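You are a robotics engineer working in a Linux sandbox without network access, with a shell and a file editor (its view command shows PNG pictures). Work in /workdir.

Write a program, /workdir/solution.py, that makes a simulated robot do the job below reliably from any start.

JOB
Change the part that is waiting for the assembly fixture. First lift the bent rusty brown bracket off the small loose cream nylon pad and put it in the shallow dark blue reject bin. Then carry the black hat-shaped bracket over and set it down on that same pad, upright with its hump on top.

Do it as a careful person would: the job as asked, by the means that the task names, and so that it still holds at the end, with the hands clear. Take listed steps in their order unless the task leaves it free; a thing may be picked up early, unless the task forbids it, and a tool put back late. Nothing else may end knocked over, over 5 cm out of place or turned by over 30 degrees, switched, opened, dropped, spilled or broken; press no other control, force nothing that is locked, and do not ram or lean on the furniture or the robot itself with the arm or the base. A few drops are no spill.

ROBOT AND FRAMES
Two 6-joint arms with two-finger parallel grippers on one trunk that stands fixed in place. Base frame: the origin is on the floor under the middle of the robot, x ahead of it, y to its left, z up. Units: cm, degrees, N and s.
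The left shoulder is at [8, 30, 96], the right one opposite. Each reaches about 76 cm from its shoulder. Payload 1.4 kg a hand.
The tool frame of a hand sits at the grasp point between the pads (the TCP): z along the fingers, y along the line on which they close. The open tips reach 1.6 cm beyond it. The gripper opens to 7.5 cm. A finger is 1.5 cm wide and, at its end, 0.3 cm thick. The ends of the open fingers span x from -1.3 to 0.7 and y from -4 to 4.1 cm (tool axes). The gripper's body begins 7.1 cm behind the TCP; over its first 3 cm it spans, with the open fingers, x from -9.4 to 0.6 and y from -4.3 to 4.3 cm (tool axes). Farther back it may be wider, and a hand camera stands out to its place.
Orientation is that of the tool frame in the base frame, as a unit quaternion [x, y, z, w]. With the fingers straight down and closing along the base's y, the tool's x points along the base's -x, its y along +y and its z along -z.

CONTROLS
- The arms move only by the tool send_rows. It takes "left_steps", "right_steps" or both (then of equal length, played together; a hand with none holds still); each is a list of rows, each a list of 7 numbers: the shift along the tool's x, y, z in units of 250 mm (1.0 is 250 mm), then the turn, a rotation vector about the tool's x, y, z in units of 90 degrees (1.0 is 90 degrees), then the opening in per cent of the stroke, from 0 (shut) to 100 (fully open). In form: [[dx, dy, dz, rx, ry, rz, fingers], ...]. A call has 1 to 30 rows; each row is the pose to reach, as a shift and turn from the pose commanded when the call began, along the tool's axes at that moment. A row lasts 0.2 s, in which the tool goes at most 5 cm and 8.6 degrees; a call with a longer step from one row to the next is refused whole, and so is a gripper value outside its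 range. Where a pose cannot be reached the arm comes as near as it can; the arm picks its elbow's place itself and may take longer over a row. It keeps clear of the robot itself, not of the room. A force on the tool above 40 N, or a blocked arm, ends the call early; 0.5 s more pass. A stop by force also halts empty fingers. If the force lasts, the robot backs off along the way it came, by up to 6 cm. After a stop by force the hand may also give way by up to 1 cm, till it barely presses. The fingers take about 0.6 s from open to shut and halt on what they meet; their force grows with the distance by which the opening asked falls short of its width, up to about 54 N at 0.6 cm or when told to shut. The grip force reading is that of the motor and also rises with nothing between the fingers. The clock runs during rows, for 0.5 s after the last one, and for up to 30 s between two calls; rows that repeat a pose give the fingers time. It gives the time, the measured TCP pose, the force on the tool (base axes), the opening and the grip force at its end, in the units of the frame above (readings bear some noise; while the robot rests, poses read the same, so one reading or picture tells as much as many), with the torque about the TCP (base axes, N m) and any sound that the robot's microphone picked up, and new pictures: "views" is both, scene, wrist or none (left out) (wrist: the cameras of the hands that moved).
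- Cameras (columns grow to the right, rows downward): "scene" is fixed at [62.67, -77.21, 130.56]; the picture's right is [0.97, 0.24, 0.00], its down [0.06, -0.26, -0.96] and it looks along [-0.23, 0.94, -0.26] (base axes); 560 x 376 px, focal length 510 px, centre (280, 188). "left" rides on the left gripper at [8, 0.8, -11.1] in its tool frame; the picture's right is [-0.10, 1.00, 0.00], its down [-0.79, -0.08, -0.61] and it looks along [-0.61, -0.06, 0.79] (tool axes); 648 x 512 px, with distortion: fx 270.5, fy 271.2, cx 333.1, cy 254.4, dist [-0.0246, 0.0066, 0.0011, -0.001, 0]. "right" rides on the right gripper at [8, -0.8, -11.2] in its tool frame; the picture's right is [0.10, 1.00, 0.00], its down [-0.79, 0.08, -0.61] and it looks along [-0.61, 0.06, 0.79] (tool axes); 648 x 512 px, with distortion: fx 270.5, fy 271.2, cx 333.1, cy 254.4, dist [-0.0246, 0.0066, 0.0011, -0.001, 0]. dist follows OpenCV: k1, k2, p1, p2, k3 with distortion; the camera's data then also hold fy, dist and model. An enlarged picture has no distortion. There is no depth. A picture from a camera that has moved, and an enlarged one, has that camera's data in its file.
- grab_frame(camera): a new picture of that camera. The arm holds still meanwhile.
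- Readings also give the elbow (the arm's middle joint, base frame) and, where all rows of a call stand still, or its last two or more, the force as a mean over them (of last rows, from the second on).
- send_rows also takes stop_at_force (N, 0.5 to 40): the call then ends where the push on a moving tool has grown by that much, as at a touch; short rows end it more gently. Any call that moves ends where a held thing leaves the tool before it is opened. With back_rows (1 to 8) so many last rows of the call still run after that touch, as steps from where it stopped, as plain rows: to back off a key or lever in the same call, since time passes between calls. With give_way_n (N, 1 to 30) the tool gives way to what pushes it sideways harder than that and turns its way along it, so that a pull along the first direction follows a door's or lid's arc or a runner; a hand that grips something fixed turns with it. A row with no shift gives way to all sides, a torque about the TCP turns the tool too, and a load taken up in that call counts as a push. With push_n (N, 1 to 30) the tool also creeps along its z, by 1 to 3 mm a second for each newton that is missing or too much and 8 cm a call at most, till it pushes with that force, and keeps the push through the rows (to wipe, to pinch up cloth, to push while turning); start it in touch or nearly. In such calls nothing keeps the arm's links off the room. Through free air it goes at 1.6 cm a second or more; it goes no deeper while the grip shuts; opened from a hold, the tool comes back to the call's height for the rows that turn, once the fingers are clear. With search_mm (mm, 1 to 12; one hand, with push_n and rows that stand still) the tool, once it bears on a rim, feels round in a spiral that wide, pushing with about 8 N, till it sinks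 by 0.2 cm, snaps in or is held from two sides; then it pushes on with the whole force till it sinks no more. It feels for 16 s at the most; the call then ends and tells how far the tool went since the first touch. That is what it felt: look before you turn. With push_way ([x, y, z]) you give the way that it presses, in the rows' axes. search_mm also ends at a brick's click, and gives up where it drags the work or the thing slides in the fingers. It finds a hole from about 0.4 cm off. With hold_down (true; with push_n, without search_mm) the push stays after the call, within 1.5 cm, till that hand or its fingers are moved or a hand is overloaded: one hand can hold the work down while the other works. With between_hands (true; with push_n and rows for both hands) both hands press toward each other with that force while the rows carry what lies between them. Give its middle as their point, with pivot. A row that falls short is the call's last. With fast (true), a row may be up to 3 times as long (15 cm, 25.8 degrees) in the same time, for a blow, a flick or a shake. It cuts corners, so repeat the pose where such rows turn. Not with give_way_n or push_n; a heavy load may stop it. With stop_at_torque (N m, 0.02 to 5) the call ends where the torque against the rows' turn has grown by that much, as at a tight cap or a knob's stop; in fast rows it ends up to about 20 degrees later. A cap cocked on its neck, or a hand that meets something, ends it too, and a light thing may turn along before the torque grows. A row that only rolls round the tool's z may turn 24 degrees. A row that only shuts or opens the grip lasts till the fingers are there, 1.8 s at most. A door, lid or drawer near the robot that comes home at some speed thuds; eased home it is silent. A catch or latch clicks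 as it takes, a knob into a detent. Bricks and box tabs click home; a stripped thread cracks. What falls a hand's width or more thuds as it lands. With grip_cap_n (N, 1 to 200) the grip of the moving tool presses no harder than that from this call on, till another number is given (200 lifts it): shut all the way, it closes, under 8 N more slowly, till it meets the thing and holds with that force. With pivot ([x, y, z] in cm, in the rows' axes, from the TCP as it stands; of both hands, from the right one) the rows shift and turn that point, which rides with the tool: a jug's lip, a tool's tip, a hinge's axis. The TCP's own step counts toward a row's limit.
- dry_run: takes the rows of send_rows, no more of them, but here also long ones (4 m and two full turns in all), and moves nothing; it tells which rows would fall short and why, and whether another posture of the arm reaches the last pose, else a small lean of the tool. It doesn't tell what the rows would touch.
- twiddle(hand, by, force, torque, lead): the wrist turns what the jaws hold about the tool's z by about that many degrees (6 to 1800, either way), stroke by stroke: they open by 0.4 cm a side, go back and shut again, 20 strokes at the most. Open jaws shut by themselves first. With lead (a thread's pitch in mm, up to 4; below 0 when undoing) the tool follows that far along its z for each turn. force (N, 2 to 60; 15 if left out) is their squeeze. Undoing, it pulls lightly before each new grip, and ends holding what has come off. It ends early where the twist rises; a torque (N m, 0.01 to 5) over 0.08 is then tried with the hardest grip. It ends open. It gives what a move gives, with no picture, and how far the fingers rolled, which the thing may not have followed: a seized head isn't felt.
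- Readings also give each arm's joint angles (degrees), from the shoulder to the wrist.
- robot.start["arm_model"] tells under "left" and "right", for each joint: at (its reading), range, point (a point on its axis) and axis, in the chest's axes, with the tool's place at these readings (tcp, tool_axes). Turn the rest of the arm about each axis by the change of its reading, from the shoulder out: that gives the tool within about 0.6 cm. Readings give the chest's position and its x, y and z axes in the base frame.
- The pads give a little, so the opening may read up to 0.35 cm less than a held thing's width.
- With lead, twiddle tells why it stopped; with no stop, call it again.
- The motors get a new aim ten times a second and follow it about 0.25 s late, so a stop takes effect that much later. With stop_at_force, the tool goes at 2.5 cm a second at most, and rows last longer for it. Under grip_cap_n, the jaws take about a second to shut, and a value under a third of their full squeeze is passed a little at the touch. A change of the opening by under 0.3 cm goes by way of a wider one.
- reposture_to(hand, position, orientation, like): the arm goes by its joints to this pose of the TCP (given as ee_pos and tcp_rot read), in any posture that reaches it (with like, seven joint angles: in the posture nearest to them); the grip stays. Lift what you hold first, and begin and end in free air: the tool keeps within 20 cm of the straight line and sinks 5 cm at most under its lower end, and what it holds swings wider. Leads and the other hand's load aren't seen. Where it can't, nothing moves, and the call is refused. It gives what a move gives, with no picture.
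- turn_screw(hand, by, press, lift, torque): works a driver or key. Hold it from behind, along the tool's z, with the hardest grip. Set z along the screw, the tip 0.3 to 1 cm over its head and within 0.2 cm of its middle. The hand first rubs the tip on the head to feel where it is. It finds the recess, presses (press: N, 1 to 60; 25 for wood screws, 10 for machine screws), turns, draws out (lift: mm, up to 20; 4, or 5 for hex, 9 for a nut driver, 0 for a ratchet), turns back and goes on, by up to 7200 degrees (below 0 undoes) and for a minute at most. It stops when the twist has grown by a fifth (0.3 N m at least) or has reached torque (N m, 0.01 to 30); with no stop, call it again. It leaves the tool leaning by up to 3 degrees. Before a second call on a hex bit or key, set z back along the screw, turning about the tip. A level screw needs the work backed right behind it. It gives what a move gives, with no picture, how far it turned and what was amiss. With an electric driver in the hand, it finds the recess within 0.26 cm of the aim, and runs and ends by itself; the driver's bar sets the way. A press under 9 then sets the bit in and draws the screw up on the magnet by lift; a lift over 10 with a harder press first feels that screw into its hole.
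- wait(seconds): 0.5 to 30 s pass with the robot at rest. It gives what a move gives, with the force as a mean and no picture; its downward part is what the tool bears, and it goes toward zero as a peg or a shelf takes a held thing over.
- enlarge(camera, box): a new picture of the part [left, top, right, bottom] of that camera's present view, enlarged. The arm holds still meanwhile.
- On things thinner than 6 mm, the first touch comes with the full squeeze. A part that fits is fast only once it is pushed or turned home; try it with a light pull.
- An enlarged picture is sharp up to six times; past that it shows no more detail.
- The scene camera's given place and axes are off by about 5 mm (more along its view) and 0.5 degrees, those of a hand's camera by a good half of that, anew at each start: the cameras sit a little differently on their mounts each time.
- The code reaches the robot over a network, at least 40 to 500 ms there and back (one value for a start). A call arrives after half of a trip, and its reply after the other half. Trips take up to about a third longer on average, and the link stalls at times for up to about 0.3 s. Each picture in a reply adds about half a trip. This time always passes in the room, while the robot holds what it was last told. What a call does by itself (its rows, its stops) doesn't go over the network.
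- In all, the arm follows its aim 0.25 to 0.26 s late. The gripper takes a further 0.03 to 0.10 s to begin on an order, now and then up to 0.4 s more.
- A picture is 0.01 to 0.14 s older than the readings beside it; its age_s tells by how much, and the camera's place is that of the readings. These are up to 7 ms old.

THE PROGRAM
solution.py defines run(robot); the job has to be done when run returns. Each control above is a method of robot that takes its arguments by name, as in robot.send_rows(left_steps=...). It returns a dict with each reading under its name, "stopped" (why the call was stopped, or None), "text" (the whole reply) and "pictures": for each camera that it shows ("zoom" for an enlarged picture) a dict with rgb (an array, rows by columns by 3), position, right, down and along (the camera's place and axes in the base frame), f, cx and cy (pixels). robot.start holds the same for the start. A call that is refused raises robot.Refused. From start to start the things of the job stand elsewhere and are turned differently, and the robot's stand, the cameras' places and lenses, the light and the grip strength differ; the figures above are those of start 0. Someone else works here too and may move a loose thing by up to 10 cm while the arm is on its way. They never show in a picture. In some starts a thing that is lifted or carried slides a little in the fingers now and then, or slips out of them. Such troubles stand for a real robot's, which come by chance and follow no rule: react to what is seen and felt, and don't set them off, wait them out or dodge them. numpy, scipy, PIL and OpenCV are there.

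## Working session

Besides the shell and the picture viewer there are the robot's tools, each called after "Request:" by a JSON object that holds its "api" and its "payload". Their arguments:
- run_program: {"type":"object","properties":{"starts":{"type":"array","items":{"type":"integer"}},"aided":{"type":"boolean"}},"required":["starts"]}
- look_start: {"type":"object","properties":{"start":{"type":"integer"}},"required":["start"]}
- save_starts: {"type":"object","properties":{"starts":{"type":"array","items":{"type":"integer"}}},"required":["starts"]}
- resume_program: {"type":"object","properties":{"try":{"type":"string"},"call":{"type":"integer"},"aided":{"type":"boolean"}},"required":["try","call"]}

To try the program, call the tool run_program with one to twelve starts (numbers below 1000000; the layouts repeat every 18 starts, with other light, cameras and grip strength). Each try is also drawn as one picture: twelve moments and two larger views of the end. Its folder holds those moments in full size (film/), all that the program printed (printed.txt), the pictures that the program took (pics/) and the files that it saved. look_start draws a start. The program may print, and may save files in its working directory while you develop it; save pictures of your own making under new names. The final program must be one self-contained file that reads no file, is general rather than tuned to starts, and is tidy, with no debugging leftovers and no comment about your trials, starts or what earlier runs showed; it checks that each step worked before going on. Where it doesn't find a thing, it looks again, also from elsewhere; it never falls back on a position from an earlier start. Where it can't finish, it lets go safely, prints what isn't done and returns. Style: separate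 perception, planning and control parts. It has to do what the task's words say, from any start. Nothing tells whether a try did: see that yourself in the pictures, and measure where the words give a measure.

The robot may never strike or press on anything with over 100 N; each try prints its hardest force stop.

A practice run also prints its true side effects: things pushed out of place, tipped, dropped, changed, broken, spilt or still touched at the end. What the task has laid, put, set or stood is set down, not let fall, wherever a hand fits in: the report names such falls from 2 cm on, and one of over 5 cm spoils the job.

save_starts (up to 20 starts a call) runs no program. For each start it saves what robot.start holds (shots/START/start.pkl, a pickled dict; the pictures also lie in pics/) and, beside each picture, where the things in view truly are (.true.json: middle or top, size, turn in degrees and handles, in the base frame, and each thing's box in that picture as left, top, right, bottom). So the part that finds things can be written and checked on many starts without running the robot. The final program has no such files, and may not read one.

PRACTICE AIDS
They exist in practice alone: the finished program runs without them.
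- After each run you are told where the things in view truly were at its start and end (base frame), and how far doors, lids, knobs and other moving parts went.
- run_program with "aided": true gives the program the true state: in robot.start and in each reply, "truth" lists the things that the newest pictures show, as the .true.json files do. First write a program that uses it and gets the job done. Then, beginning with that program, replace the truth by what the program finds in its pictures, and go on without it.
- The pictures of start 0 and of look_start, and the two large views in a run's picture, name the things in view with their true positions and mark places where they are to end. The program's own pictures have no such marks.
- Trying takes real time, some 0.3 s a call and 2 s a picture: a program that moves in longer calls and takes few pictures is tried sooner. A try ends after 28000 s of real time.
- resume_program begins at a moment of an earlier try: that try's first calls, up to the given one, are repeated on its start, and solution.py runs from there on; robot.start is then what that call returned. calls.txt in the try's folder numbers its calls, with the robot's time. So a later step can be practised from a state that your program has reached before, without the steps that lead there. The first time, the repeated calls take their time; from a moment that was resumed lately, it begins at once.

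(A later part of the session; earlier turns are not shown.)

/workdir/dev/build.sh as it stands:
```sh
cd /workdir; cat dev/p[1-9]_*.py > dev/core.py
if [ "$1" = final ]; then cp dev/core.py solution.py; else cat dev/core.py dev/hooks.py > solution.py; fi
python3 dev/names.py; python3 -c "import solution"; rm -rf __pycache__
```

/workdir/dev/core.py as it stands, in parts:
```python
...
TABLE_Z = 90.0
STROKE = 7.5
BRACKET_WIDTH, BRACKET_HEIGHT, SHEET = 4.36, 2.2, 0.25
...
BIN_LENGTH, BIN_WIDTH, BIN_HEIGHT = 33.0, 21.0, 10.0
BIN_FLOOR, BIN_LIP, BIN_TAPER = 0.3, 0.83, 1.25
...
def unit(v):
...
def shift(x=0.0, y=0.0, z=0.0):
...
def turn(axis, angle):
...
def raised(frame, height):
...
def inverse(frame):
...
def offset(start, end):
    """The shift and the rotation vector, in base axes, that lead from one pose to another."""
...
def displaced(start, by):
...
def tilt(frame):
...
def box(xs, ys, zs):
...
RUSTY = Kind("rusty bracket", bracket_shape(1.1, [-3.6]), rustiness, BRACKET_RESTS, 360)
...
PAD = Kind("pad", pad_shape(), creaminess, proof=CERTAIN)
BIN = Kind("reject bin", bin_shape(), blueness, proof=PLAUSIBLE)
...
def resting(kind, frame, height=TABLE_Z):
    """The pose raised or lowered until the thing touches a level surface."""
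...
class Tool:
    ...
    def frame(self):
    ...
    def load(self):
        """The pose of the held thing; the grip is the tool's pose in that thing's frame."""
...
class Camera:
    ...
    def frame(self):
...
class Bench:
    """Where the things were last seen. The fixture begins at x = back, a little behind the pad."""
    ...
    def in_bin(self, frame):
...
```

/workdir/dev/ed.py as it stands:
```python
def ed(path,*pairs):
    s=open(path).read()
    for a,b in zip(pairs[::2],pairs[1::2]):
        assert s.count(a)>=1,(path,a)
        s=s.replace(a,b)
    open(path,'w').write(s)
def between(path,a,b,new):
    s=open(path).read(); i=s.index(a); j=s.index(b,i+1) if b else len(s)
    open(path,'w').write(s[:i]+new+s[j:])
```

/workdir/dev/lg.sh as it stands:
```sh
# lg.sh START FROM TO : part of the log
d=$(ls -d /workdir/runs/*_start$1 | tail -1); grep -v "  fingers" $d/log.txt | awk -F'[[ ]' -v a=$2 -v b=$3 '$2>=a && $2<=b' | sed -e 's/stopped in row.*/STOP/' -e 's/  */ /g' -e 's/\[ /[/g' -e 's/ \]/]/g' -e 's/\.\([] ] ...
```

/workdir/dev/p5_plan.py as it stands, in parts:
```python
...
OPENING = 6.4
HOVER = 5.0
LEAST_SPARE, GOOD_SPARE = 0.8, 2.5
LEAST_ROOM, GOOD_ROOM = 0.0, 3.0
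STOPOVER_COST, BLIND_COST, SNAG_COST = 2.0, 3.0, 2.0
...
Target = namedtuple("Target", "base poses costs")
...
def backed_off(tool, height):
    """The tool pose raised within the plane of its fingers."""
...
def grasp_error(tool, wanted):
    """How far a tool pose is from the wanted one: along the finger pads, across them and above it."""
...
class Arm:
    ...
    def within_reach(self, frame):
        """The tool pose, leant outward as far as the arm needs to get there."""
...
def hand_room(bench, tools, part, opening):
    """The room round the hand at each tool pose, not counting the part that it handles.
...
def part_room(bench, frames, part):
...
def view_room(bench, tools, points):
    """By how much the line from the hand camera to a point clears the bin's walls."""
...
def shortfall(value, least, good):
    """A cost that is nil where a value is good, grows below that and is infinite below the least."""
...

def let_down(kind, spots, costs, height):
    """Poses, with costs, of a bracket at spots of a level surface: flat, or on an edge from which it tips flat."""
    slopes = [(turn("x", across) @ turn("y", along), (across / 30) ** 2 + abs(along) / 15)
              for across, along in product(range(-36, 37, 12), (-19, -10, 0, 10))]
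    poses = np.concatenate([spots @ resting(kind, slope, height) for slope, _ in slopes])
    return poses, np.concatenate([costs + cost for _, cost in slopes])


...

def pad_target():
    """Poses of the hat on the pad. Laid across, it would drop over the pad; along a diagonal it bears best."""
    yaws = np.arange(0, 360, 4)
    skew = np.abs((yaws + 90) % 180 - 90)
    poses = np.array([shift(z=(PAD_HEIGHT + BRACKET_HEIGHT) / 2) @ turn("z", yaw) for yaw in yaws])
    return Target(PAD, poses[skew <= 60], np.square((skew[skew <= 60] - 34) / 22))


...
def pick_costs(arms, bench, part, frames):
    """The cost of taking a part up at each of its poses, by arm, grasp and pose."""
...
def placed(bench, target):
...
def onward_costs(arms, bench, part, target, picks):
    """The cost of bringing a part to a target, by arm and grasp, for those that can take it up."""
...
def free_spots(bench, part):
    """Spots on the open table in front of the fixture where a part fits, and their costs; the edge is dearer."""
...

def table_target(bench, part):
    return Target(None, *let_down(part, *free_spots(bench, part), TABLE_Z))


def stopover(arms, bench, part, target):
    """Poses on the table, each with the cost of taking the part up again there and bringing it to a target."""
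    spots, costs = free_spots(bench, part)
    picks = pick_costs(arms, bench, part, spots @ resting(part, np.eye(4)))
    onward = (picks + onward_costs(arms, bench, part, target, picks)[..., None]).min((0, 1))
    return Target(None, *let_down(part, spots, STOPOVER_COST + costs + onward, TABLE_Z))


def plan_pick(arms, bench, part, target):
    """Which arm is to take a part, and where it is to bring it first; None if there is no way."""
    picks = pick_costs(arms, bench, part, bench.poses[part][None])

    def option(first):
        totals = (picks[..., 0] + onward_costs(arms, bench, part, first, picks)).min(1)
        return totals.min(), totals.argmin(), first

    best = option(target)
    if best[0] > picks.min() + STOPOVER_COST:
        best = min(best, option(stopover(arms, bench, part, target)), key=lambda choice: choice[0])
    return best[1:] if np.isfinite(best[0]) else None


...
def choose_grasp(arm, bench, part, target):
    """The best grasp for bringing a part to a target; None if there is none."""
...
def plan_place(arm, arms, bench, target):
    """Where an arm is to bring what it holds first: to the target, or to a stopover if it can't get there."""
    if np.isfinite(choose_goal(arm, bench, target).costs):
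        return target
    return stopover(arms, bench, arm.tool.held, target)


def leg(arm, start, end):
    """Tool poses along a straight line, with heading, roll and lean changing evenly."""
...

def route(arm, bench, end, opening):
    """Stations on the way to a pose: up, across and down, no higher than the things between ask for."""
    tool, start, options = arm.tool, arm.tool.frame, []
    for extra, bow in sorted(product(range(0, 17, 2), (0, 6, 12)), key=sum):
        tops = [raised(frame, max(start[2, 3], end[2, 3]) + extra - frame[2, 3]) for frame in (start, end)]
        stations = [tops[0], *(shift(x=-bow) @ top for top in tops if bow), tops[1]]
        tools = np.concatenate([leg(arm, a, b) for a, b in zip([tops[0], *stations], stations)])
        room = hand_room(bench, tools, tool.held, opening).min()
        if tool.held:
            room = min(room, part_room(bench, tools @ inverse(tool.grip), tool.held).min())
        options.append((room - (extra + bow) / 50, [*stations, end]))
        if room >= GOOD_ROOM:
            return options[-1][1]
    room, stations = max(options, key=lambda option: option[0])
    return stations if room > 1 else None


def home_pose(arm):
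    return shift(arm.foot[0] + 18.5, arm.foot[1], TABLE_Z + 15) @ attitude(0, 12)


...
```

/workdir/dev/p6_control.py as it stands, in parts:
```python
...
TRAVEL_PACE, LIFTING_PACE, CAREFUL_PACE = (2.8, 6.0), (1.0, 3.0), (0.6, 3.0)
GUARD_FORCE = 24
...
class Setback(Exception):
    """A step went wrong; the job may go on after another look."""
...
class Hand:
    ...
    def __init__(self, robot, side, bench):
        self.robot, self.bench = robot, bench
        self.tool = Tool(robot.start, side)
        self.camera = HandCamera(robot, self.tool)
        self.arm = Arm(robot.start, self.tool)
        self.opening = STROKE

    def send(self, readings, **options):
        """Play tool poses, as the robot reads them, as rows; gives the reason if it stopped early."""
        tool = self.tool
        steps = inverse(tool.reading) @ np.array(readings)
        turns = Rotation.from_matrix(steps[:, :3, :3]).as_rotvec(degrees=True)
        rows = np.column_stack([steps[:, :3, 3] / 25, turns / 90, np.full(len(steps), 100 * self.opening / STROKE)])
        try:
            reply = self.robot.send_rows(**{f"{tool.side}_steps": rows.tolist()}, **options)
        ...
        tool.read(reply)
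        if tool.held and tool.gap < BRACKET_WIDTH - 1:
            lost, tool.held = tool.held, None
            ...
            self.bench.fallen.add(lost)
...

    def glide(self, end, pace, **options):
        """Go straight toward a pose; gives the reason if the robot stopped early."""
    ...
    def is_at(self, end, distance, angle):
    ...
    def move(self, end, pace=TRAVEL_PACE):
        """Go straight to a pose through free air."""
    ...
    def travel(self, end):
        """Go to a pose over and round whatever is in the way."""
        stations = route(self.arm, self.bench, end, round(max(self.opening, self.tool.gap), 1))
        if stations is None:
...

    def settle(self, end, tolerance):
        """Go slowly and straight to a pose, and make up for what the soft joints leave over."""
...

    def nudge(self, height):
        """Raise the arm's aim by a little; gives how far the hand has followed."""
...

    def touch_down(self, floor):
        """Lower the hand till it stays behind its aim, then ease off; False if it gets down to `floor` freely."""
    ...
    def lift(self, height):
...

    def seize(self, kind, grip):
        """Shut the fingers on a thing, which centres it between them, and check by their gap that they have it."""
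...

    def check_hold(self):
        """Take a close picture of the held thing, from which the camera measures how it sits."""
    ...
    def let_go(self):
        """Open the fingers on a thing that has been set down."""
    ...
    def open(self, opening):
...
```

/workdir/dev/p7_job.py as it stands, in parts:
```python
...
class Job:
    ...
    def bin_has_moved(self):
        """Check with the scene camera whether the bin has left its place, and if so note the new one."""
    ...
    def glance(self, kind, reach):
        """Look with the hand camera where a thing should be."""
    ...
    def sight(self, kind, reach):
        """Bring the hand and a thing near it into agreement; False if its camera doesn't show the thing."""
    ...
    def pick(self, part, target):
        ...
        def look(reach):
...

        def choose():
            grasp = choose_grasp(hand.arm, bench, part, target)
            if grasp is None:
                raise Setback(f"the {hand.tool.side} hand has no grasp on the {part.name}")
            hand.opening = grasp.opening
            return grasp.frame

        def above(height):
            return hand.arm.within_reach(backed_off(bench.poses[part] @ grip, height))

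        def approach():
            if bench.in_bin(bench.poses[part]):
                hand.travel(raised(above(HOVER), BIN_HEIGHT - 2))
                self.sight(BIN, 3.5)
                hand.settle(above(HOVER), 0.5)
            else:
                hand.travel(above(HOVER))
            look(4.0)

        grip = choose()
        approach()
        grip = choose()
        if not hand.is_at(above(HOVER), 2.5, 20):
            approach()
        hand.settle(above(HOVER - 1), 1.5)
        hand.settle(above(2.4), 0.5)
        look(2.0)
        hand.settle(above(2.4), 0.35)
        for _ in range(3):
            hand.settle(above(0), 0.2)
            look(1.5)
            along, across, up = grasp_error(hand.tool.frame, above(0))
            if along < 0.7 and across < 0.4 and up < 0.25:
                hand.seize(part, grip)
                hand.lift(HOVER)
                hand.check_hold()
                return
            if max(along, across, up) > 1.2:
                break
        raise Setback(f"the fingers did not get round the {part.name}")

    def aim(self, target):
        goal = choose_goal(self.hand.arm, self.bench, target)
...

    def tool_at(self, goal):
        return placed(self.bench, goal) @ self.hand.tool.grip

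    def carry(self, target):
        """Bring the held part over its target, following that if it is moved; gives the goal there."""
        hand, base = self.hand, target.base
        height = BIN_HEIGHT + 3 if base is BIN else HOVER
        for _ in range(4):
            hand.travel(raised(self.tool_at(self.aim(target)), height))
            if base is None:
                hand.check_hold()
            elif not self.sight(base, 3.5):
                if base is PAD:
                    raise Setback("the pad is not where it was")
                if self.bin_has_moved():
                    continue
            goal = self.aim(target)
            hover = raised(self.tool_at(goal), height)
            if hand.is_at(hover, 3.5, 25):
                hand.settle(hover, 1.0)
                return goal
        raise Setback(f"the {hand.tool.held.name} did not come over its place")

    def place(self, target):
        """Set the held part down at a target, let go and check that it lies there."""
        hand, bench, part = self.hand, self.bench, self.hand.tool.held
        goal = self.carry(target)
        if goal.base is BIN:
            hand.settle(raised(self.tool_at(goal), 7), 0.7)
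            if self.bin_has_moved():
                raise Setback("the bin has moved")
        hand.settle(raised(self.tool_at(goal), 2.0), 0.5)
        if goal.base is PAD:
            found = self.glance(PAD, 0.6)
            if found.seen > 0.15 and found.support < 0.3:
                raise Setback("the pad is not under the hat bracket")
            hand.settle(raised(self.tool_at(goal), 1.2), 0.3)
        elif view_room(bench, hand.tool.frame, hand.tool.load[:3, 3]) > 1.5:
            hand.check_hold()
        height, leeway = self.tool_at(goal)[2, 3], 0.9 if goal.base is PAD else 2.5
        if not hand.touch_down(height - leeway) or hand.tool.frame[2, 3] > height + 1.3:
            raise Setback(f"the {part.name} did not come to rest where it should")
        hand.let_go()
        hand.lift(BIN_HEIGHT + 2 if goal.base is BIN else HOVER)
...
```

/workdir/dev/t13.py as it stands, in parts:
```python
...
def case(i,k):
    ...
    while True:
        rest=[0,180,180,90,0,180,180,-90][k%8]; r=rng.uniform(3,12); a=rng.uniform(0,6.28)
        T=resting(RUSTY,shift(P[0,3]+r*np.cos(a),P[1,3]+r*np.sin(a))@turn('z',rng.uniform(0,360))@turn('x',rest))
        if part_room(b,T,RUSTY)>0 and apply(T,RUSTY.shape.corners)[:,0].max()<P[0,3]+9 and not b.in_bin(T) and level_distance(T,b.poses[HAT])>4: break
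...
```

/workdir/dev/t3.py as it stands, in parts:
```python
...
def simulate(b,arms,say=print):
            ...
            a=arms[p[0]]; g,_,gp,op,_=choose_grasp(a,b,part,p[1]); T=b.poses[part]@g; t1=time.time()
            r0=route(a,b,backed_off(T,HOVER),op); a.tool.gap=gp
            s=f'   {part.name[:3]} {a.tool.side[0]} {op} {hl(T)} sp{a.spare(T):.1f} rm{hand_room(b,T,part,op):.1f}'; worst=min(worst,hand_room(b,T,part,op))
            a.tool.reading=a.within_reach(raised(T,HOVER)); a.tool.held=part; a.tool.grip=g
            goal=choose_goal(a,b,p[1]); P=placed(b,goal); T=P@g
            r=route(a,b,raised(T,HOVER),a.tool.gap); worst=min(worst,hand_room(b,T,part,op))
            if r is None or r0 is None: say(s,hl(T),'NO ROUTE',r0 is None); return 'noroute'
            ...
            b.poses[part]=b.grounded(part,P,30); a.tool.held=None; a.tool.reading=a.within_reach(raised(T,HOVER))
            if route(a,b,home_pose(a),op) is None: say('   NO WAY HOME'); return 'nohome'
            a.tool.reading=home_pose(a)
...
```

```bash
cd /workdir; cat > /tmp/e.py <<'E'
import sys; sys.path.insert(0,'dev')
from ed import *
between('dev/p5_plan.py','def let_down','def pad_target','''def let_down(kind, spots, costs, rests, height):
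    """Poses, with costs, of a bracket at spots of a level surface: on a rest, or on an edge from which it tips there.

    The given costs are by rest and spot.
    """
    slopes = list(product(range(-36, 37, 12), (-19, -10, 0, 10)))
    slopes = {0: slopes, 180: list(product((-24, -12, 0, 12, 24), (-12, 0, 12)))}
    poses, totals = [], []
    for rest, cost in zip(rests, np.broadcast_to(costs, (len(rests), len(spots)))):
        able = np.isfinite(cost)
        for across, along in slopes.get(rest, [(0, 0)]):
            attitude = turn("x", across) @ turn("y", along) @ turn("x", rest)
            poses.append(spots[able] @ resting(kind, attitude, height))
            totals.append(cost[able] + (across / 30) ** 2 + abs(along) / 15 + (rest != 0))
    return np.concatenate(poses), np.concatenate(totals)


def bin_target():
    """Poses of the rusty bracket on the bin's floor, any way up."""
    empty = Bench()
    empty.poses[BIN] = shift(z=TABLE_Z + BIN_HEIGHT / 2)
    spots = np.array([shift(x, y) @ turn("z", yaw) for x, y, yaw in
                      box(np.linspace(-5, 5, 11), np.linspace(-10.5, 10.5, 8), range(0, 360, 18))])
    poses, costs = let_down(RUSTY, spots, 0.0, RUSTY.rests, TABLE_Z + BIN_FLOOR)
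    costs += 5 * shortfall(part_room(empty, poses, RUSTY), 1.5, GOOD_ROOM + 0.5)
    able = np.isfinite(costs)
    return Target(BIN, inverse(empty.poses[BIN]) @ poses[able], costs[able])


''')
between('dev/p5_plan.py','def table_target','def plan_pick','''def table_target(bench, part):
    return Target(None, *let_down(part, *free_spots(bench, part), part.rests, TABLE_Z))


def stopover(arms, bench, part, target, rests):
    """Poses on the table, each with the cost of taking the part up again there and bringing it to a target."""
    spots, costs = free_spots(bench, part)
    frames = np.concatenate([spots @ resting(part, turn("x", rest)) for rest in rests])
    picks = pick_costs(arms, bench, part, frames)
    onward = (picks + onward_costs(arms, bench, part, target, picks)[..., None]).min((0, 1))
    return Target(None, *let_down(part, spots, STOPOVER_COST + costs + onward.reshape(len(rests), -1), rests, TABLE_Z))


''')
ed('dev/p5_plan.py','''    if best[0] > picks.min() + STOPOVER_COST:
        best = min(best, option(stopover(arms, bench, part, target)), key=lambda choice: choice[0])
''','''    if best[0] > picks.min() + STOPOVER_COST:
        rests = part.rests if tilt(bench.poses[part]) > 45 else part.rests[:1]
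        best = min(best, option(stopover(arms, bench, part, target, rests)), key=lambda choice: choice[0])
''','return stopover(arms, bench, arm.tool.held, target)','return stopover(arms, bench, arm.tool.held, target, arm.tool.held.rests)',
'''    slopes = list(product(range(-36, 37, 12), (-19, -10, 0, 10)))
    slopes = {0: slopes, 180: list(product((-24, -12, 0, 12, 24), (-12, 0, 12)))}
''','''    slopes = {0: product(range(-36, 37, 12), (-19, -10, 0, 10)), 180: product(range(-24, 25, 12), (-12, 0, 12))}
''','''            attitude = turn("x", across) @ turn("y", along) @ turn("x", rest)
            poses.append(spots[able] @ resting(kind, attitude, height))
''','''            poses.append(spots[able] @ resting(kind, turn("x", across) @ turn("y", along) @ turn("x", rest), height))
''','''def home_pose(arm):''','''def drawn_out(arm, bench):
    """The tool pose drawn back from the fixture over the open table, as far as the things there allow."""
    tool = arm.tool
    distance = max(tool.load[0, 3] - bench.back + bench.DEPTH / 2, 0)
    tools = np.array([shift(x=-step) @ tool.frame for step in np.linspace(0, distance, 9)])
    rooms = np.minimum(hand_room(bench, tools, tool.held, STROKE), part_room(bench, tools @ inverse(tool.grip), tool.held))
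    return tools[np.minimum.accumulate(rooms) >= min(rooms[0] - 0.5, GOOD_ROOM)][-1]


def home_pose(arm):''')
ed('dev/t13.py','P[0,3]+r*np.cos(a)','P[0,3]-8+r*np.cos(a)','rng.uniform(3,12)','rng.uniform(2,11)')
E
python3 /tmp/e.py; sh dev/build.sh; (python3 dev/t13.py 0 1 2 3 4 5 6 7 8 > /tmp/a.txt & python3 dev/t13.py 9 10 11 12 13 14 15 16 17 > /tmp/b.txt; wait); cat /tmp/a.txt /tmp/b.txt | grep -c ok;  cat /tmp/a.txt /tmp/b.txt | grep NO; cat /tmp/a.txt /tmp/b.txt | awk '{print $NF}' | sort | uniq -c | tr '\n' ' '
```

```text
unused drawn_out
long 1114 123 rooms = np.minimum(hand_room(bench, tools, tool.he
141
3 5 180 [ 66. -14.] NO hat pad  inf t0
3 6 180 [ 70. -19.] NO  inf t0
8 0 0 [55. -0.] NO pad rej  inf t0
      2 198      48 t0      33 t1       3 t10       3 t11       1 t13       2 t2       4 t3       5 t4      10 t5       8 t6      14 t7       5 t8       8 t9 
```

```bash
cd /workdir; cat > /tmp/e.py <<'E'
import sys; sys.path.insert(0,'dev')
from ed import *
between('dev/p5_plan.py','def route(','def home_pose','''def way_room(arm, bench, stations):
    """The least room round the hand and what it holds, on straight legs from station to station."""
    tool = arm.tool
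    tools = np.concatenate([leg(arm, a, b) for a, b in zip([stations[0], *stations], stations)])
    room = hand_room(bench, tools, tool.held, round(tool.gap, 1) if tool.held else STROKE).min()
    return min(room, 1.5 * part_room(bench, tools @ inverse(tool.grip), tool.held).min()) if tool.held else room


def route(arm, bench, end):
    """Stations on the way to a pose: up, across and down, no higher than the things between ask for."""
    start, options = arm.tool.frame, []
    for extra, bow in sorted(product((0, 1, *range(2, 17, 2)), (0, 6, 12)), key=sum):
        tops = [raised(frame, max(start[2, 3], end[2, 3]) + extra - frame[2, 3]) for frame in (start, end)]
        stations = [tops[0], *(shift(x=-bow) @ top for top in tops if bow), tops[1]]
        room = way_room(arm, bench, stations)
        if room >= GOOD_ROOM:
            return [*stations, end]
        options.append((room - (extra + bow) / 50, [*stations, end]))
    room, stations = max(options, key=lambda option: option[0])
    return stations if room > 1 else None


def drawn_out(arm, bench):
    """The tool pose drawn back from the fixture to over the open table, as far as the things there allow."""
    start = arm.tool.frame
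    enough = min(way_room(arm, bench, [start]), GOOD_ROOM) - 0.5
    distance = arm.tool.load[0, 3] - (bench.back - bench.DEPTH / 2)
    ends = (shift(x=-step) @ start for step in np.arange(distance, 2, -1))
    return next((end for end in ends if way_room(arm, bench, [start, end, raised(end, BIN_HEIGHT)]) > enough), start)


''')
ed('dev/p5_plan.py','HOVER = 5.0\n','HOVER, CARRY = 5.5, 3.4\n')
ed('dev/p6_control.py','route(self.arm, self.bench, end, round(max(self.opening, self.tool.gap), 1))','route(self.arm, self.bench, end)',
'        self.opening = STROKE\n','        self.opening, self.least_gap = STROKE, 0.0\n','tool.gap < BRACKET_WIDTH - 1:','tool.gap < self.least_gap:')
between('dev/p6_control.py','    def settle(','    def nudge(','''    def settle(self, end, tolerance, leeway=0.0):
        """Go slowly and straight to a pose, and make up for what the soft joints leave over.

        A small turn, and a difference in height within the leeway, are left as they are.
        """
        end, stops = self.arm.within_reach(end), 0
        way, short = unit(offset(self.tool.frame, end)[:3]), np.inf
        for share in (1.0, 0.8, 0.7, 0.7):
            miss = offset(self.tool.frame, end)
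            miss[2] *= abs(miss[2]) > leeway
            miss[3:] *= np.linalg.norm(miss[3:]) > 2.5
            if np.linalg.norm(miss) < tolerance:
                return
            stops += bool(self.glide(displaced(self.tool.frame, share * miss), CAREFUL_PACE, stop_at_force=GUARD_FORCE))
            before, short = short, offset(self.tool.frame, end)[:3] @ way
            if stops > 1 or (min(before, short) > 1.2 and before - short < 0.2):
                self.arm.snags.append(end)
                raise Setback(f"the {self.tool.side} hand has met something")

''')
between('dev/p6_control.py','    def seize(','    def check_hold(','''    def seize(self, kind, grasp):
        """Shut the fingers on a thing, which centres it between them, and check by their gap that they have it."""
        tool, planned = self.tool, inverse(grasp.frame)
        self.opening, self.least_gap = 0.0, grasp.gap - 1.2
        self.bench.handled.add(kind)
        self.send([tool.reading] * 5)
        if abs(tool.gap - grasp.gap) > 0.6:
            self.open(grasp.opening)
            raise Setback(f"the fingers did not close on the {kind.name}")
        miss = offset(planned, inverse(tool.frame) @ self.bench.poses.pop(kind))
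        tool.held, tool.grip = kind, inverse(displaced(planned, miss * (1, 0, 1, 0, 1, 0)))

''')
between('dev/p7_job.py','        def choose():','    def aim(','''        def choose():
            best = choose_grasp(hand.arm, bench, part, target)
            if best is None:
                raise Setback(f"the {hand.tool.side} hand has no grasp on the {part.name}")
            hand.opening = max(best.opening, OPENING)
            return best

        def above(height):
            return hand.arm.within_reach(backed_off(bench.poses[part] @ grasp.frame, height))

        def approach():
            if bench.in_bin(bench.poses[part]):
                hand.travel(raised(above(HOVER), BIN_HEIGHT - 2))
                self.sight(BIN, 3.5)
                hand.settle(above(HOVER), 0.5, 0.8)
            else:
                hand.travel(above(HOVER))
            look(4.0)

        grasp = choose()
        approach()
        grasp = choose()
        if not hand.is_at(above(HOVER), 2.5, 20):
            approach()
        hand.settle(above(HOVER - 1), 1.0, 2.0)
        hand.opening = grasp.opening
        hand.settle(above(2.9), 0.5, 0.8)
        look(2.0)
        hand.settle(above(2.4), 0.3, 1.2)
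        for _ in range(3):
            hand.settle(above(0), 0.2, 0.15)
            look(1.5)
            along, across, up = grasp_error(hand.tool.frame, above(0))
            if along < 0.7 and across < 0.4 and up < 0.3:
                hand.seize(part, grasp)
                hand.lift(CARRY)
                hand.check_hold()
                return
            if max(along, across, up) > 1.2:
                break
        hand.arm.snags.append(above(0))
        raise Setback(f"the fingers did not get round the {part.name}")

''')
between('dev/p7_job.py','    def carry(','        hand.let_go()','''    def carry(self, target):
        """Bring the held part over its target, as low as it can go, and give the goal there."""
        hand, base, height = self.hand, target.base, CARRY
        if base is BIN:
            goal, height = self.aim(target), BIN_HEIGHT + 2.5
            if not self.bench.in_bin(hand.tool.load):
                hand.move(drawn_out(hand.arm, self.bench))
            elif way_room(hand.arm, self.bench, [hand.tool.frame, self.tool_at(goal, 2)]) > 0.8:
                return goal
        for _ in range(4):
            hand.travel(self.tool_at(self.aim(target), height))
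            if base is None:
                hand.check_hold()
            elif not self.sight(base, 3.5):
                if base is PAD:
                    raise Setback("the pad is not where it was")
                if self.bin_has_moved():
                    continue
            goal = self.aim(target)
            if hand.is_at(self.tool_at(goal, height), 3.5, 25):
                hand.settle(self.tool_at(goal, height), 0.8, 1.3)
                return goal
        raise Setback(f"the {hand.tool.held.name} did not come over its place")

    def place(self, target):
        """Set the held part down at a target, let go and check that it lies there."""
        hand, bench, part = self.hand, self.bench, self.hand.tool.held
        goal = self.carry(target)
        if goal.base is BIN and not bench.in_bin(hand.tool.load):
            hand.settle(self.tool_at(goal, 7), 0.6, 1.2)
            if self.bin_has_moved():
                raise Setback("the bin has moved")
        hand.settle(self.tool_at(goal, 2), 0.4, 0.9)
        if goal.base is PAD:
            found = self.glance(PAD, 0.6)
            if found.seen > 0.15 and found.support < 0.3:
                raise Setback("the pad is not under the hat bracket")
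        elif view_room(bench, hand.tool.frame, hand.tool.load[:3, 3]) > 1.5:
            hand.check_hold()
        if goal.base is not BIN:
            hand.settle(self.tool_at(goal, 1.5), 0.25, 1.5)
        height, leeway = self.tool_at(goal, 0)[2, 3], 0.9 if goal.base is PAD else 2.5
        if not hand.touch_down(height - leeway) or hand.tool.frame[2, 3] > height + 1.3:
            raise Setback(f"the {part.name} did not come to rest where it should")
''')
ed('dev/p7_job.py','''    def tool_at(self, goal):
        return placed(self.bench, goal) @ self.hand.tool.grip''','''    def tool_at(self, goal, height):
        return raised(placed(self.bench, goal) @ self.hand.tool.grip, height)''')
ed('dev/t3.py',',HOVER),op)',',HOVER))',',HOVER),a.tool.gap)',',HOVER))','home_pose(a),op)','home_pose(a))')
E
python3 /tmp/e.py; sh dev/build.sh; sh dev/lg.sh 199 30 40 | cut -c1-100;  sh dev/lg.sh 199 107 118 | cut -c1-100
```

```text
[30 45s] mv l 7 [47.1 11.9 95.2] h0 r1 l29 err [0 -0.1 0.8] 1 gap 4.54 F [2 -0 2] 
[31 47s] mv l 3 [47.1 11.9 95.4] h0 r1 l29 err [-0 -0 0.1] 0 gap 4.54 F [-1 1 0] 
[32 47s] hold [0 0 0] [-0 -0 -0] s0.96 gap 4.54 tip [-0.02 -0.09 0.35]
[33 48s] mv l 3 [47.1 11.9 94.9] h0 r1 l29 err [0 -0 0.2] 0 gap 4.54 F [0 1 1] 
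[34 50s] mv l 3 [47.2 11.8 94.5] h0 r1 l29 err [0 -0 -0.1] 0 gap 4.54 F [0 1 1] 
[35 51s] mv l 3 [47.2 11.8 93.9] h0 r1 l29 err [-0.1 0 0] 0 gap 4.54 F [0 1 1] 
[36 52s] mv l 3 [47.1 11.8 93.4] h0 r1 l29 err [-0 0 0.1] 0 gap 4.54 F [-1 1 1] 
[37 54s] mv l 3 [47.1 11.8 92.9] h0 r1 l29 err [0.1 -0 0] 0 gap 4.54 F [-0 -0 1] 
[38 55s] mv l 3 [47.1 11.8 92.4] h0 r1 l29 err [0.1 -0.1 0.5] 0 gap 4.52 F [2 -1 5] 
[39 56s] mv l 3 [47.3 11.8 92.3] h0 r1 l30 err [0.4 -0.1 0.5] 1 gap 4.52 F [3 -2 7] 
[40 58s] mv l 3 [47.6 11.7 93.8] h0 r1 l31 err [0 0 -0.9] 0 gap 4.52 F [-3 2 -0] 
[107 163s] SLIDE [0.41 0 0.15] [-0 -1 0] s0.74 gap 4.37 tip [-0.38 0.02 -0.59]
[107 163s] GOAL None [47.4 13.9 92.2] h-0 r-0 l35 [47.4 13.9 91.1] y180 t0 c1.4 sp9.6 rm3.9
[108 167s] mv l 10 [47.4 13.9 94.2] h-0 r-0 l35 err [0 -0 0.5] 1 gap 4.37 F [1 0 1] 
[109 167s] hold [0.02 -0 0.01] [-0 0 0] s0.81 gap 4.37 tip [-0.39 0.02 -0.57]
[110 169s] mv l 3 [47.5 13.9 94.1] h-0 r-0 l36 err [-0.1 -0 0.1] 0 gap 4.37 F [0 -0 1] 
[111 171s] mv l 3 [47.5 13.9 93.6] h-0 r-0 l36 err [0 -0 -0] 0 gap 4.37 F [0 -1 2] 
[112 172s] mv l 3 [47.5 13.9 93] h-0 r-0 l36 err [-0 0 0] 0 gap 4.37 F [-1 0 2] 
[113 173s] mv l 3 [47.4 13.9 92.5] h-0 r-0 l36 err [0 -0 0] 0 gap 4.37 F [-1 -1 1] 
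[114 174s] mv l 3 [47.5 13.9 91.9] h-0 r-1 l36 err [0.1 0 0.1] 0 gap 4.37 F [-0 -0 1] 
[115 176s] mv l 3 [47.5 13.9 91.5] h-0 r-1 l36 err [0.3 -0.1 0.5] 1 gap 4.37 F [-1 0 4] 
[116 177s] mv l 3 [47.8 13.8 91.5] h-0 r-1 l37 err [0.3 -0.1 0.5] 1 gap 4.37 F [-0 -0 6] 
[117 178s] mv l 3 [48.1 13.7 92.9] h-0 r-1 l38 err [-0 0 -0.8] 0 gap 4.37 F [-4 0 -3] 
[118 180s] mv l 3 [48.1 13.7 92.1] h-0 r-1 l38 err [-0.1 0.1 -0.1] 0 gap 5.88 F [-4 1 1] 
```

```bash
cd /workdir; ls; ls dev runs | head -100; wc -l dev/p*.py solution.py; cat dev/build.sh
```

```text
dev
pics
runs
shots
solution.py
start0
dev:
A.png
B.png
C.png
D.png
base.py
build.sh
cal.py
cal2.py
cal3.py
cal4.py
cal5.py
core.py
draw.py
ed.py
exp.py
holds.py
hooks.py
lg.sh
losses.py
m0.png
m1.png
mont.py
names.py
p1_geometry.py
p2_fit.py
p3_search.py
p4_state.py
p5_plan.py
p6_control.py
p7_job.py
shapefit.py
show.py
sum.sh
t.png
t1.py
t10.py
t11.py
t12.py
t13.py
t2.py
t3.py
t4.py
t5.py
t6.py
t7.py
t8.py
t9.py
tile.py
tri.py
util.py
z.png

runs:
002_start6
003_start13
003_start5
004_start16
004_start5
005_start16
005_start6
006_start5
007_start18
007_start19
007_start20
007_start21
007_start22
007_start23
007_start24
007_start25
007_start26
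007_start27
007_start28
007_start30
008_start6
009_start6
010_start0
010_start1
010_start2
010_start3
010_start4
010_start5
013_start0
013_start1
013_start4
013_start7
013_start8
013_start9
014_start6
015_start10
015_start11
015_start12
015_start13
015_start14
015_start2
015_start4
015_start7
016_start198
016_start199
016_start201
   227 dev/p1_geometry.py
   150 dev/p2_fit.py
   165 dev/p3_search.py
   219 dev/p4_state.py
   378 dev/p5_plan.py
   169 dev/p6_control.py
   294 dev/p7_job.py
  1678 solution.py
  3280 total
cd /workdir; cat dev/p[1-9]_*.py > dev/core.py
if [ "$1" = final ]; then cp dev/core.py solution.py; else cat dev/core.py dev/hooks.py > solution.py; fi
python3 dev/names.py; python3 -c "import solution"; rm -rf __pycache__
```

```bash
cd /workdir; cat dev/p6_control.py
```

```text
# ======================================================================================
# Control
# ======================================================================================

TRAVEL_PACE, LIFTING_PACE, CAREFUL_PACE = (2.8, 6.0), (1.0, 3.0), (0.6, 3.0)
GUARD_FORCE = 24
FEELING_STEP, PRESS, JOINT_PLAY = 0.55, 0.9, 1.2


class Setback(Exception):
    """A step went wrong; the job may go on after another look."""


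class GiveUp(Exception):
    """The job cannot be finished."""


def paced(frames, pace):
    """A path cut into rows that start and end softly; pace is the most cm and degrees in a row."""
    steps = [offset(a, b) for a, b in zip(frames, frames[1:])]
    effort = np.cumsum([0] + [np.max(np.linalg.norm(step.reshape(2, 3), axis=1) / pace) + 1e-6 for step in steps])
    eased = (1 - np.cos(np.linspace(0, np.pi, int(np.pi / 2 * effort[-1]) + 3)[1:])) / 2
    marks = np.minimum(np.interp(eased * effort[-1], effort, range(len(frames))), len(steps) - 1e-6)
    return [displaced(frames[int(mark)], steps[int(mark)] * (mark % 1)) for mark in marks]


class Hand:
    """One arm with its gripper and camera."""

    def __init__(self, robot, side, bench):
        self.robot, self.bench = robot, bench
        self.tool = Tool(robot.start, side)
        self.camera = HandCamera(robot, self.tool)
        self.arm = Arm(robot.start, self.tool)
        self.opening, self.least_gap = STROKE, 0.0

    def send(self, readings, **options):
        """Play tool poses, as the robot reads them, as rows; gives the reason if it stopped early."""
        tool = self.tool
        steps = inverse(tool.reading) @ np.array(readings)
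        turns = Rotation.from_matrix(steps[:, :3, :3]).as_rotvec(degrees=True)
        rows = np.column_stack([steps[:, :3, 3] / 25, turns / 90, np.full(len(steps), 100 * self.opening / STROKE)])
        try:
            reply = self.robot.send_rows(**{f"{tool.side}_steps": rows.tolist()}, **options)
        except self.robot.Refused as refusal:
            raise Setback(f"a move was refused ({refusal})") from None
        tool.read(reply)
        if tool.held and tool.gap < self.least_gap:
            lost, tool.held = tool.held, None
            self.bench.poses[lost] = self.bench.grounded(lost, tool.load, 45)
            self.bench.fallen.add(lost)
            raise Setback(f"the {lost.name} has left the fingers")
        return reply["stopped"]

    def glide(self, end, pace, **options):
        """Go straight toward a pose; gives the reason if the robot stopped early."""
        rows = self.tool.as_read(paced([self.tool.frame, *leg(self.arm, self.tool.frame, end)], pace))
        for first in range(0, len(rows), 30):
            stopped = self.send(rows[first:first + 30], **options)
            if stopped:
                return stopped
        return None

    def is_at(self, end, distance, angle):
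        return np.less(separation(self.tool.frame, self.arm.within_reach(end)), (distance, angle)).all()

    def move(self, end, pace=TRAVEL_PACE):
        """Go straight to a pose through free air."""
        if self.is_at(end, 1.2, 4):
            return
        stopped = self.glide(end, pace)
        if not stopped and not self.is_at(end, 2.5, 6):
            stopped = self.glide(end, pace)
        if stopped or not self.is_at(end, 3, 15):
            self.arm.snags.append(end)
            raise Setback(f"the {self.tool.side} hand did not get through ({stopped or 'it fell short'})")

    def travel(self, end):
        """Go to a pose over and round whatever is in the way."""
        stations = route(self.arm, self.bench, end)
        if stations is None:
            raise Setback(f"the {self.tool.side} hand has no clear way")
        for station in stations:
            self.move(station)

    def settle(self, end, tolerance, leeway=0.0):
        """Go slowly and straight to a pose, and make up for what the soft joints leave over.

        A small turn, and a difference in height within the leeway, are left as they are.
        """
        end, stops = self.arm.within_reach(end), 0
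        way, short = unit(offset(self.tool.frame, end)[:3]), np.inf
        for share in (1.0, 0.8, 0.7, 0.7):
            miss = offset(self.tool.frame, end)
            miss[2] *= abs(miss[2]) > leeway
            miss[3:] *= np.linalg.norm(miss[3:]) > 2.5
            if np.linalg.norm(miss) < tolerance:
                return
            stops += bool(self.glide(displaced(self.tool.frame, share * miss), CAREFUL_PACE, stop_at_force=GUARD_FORCE))
            before, short = short, offset(self.tool.frame, end)[:3] @ way
            if stops > 1 or (min(before, short) > 1.2 and before - short < 0.2):
                self.arm.snags.append(end)
                raise Setback(f"the {self.tool.side} hand has met something")

    def nudge(self, height):
        """Raise the arm's aim by a little; gives how far the hand has followed."""
        start = self.tool.reading
        self.send([raised(start, height * share) for share in (0.5, 1, 1)])
        return self.tool.reading[2, 3] - start[2, 3]

    def touch_down(self, floor):
        """Lower the hand till it stays behind its aim, then ease off; False if it gets down to `floor` freely."""
        pressed, slack = 0.0, JOINT_PLAY
        while pressed < PRESS + slack:
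            if self.tool.frame[2, 3] < floor:
                return False
            sunk = -self.nudge(-FEELING_STEP)
            pressed += FEELING_STEP - sunk
            if sunk > 0.4 * FEELING_STEP:
                pressed = slack = 0.0
        self.nudge(PRESS)
        return True

    def lift(self, height):
        self.move(raised(self.tool.frame, height), LIFTING_PACE)

    def seize(self, kind, grasp):
        """Shut the fingers on a thing, which centres it between them, and check by their gap that they have it."""
        tool, planned = self.tool, inverse(grasp.frame)
        self.opening, self.least_gap = 0.0, grasp.gap - 1.2
        self.bench.handled.add(kind)
        self.send([tool.reading] * 5)
        if abs(tool.gap - grasp.gap) > 0.6:
            self.open(grasp.opening)
            raise Setback(f"the fingers did not close on the {kind.name}")
        miss = offset(planned, inverse(tool.frame) @ self.bench.poses.pop(kind))
        tool.held, tool.grip = kind, inverse(displaced(planned, miss * (1, 0, 1, 0, 1, 0)))

    def check_hold(self):
        """Take a close picture of the held thing, from which the camera measures how it sits."""
        self.camera.zoom(self.tool.frame[:3, 3], 9)

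    def let_go(self):
        """Open the fingers on a thing that has been set down."""
        kind = self.tool.held
        self.bench.poses[kind] = self.bench.grounded(kind, self.tool.load, 45)
        self.bench.fallen.discard(kind)
        self.open(release_opening(self.tool))

    def open(self, opening):
        self.tool.held, self.opening = None, opening
        for _ in range(3):
            self.send([self.tool.reading] * 3)
            if self.tool.gap > opening - 0.4:
                return
        raise Setback(f"the {self.tool.side} fingers did not open")

    def stand_by(self):
        """Draw back from the table's edge and rise above it."""
        home = home_pose(self.arm)
        back = shift(x=min(home[0, 3] - self.tool.frame[0, 3], 0)) @ self.tool.frame
        for station in (back, raised(back, home[2, 3] - back[2, 3]), home):
            self.move(station)

    def go_home(self):
        if separation(self.tool.frame, home_pose(self.arm))[0] > 3:
            self.travel(home_pose(self.arm))
```

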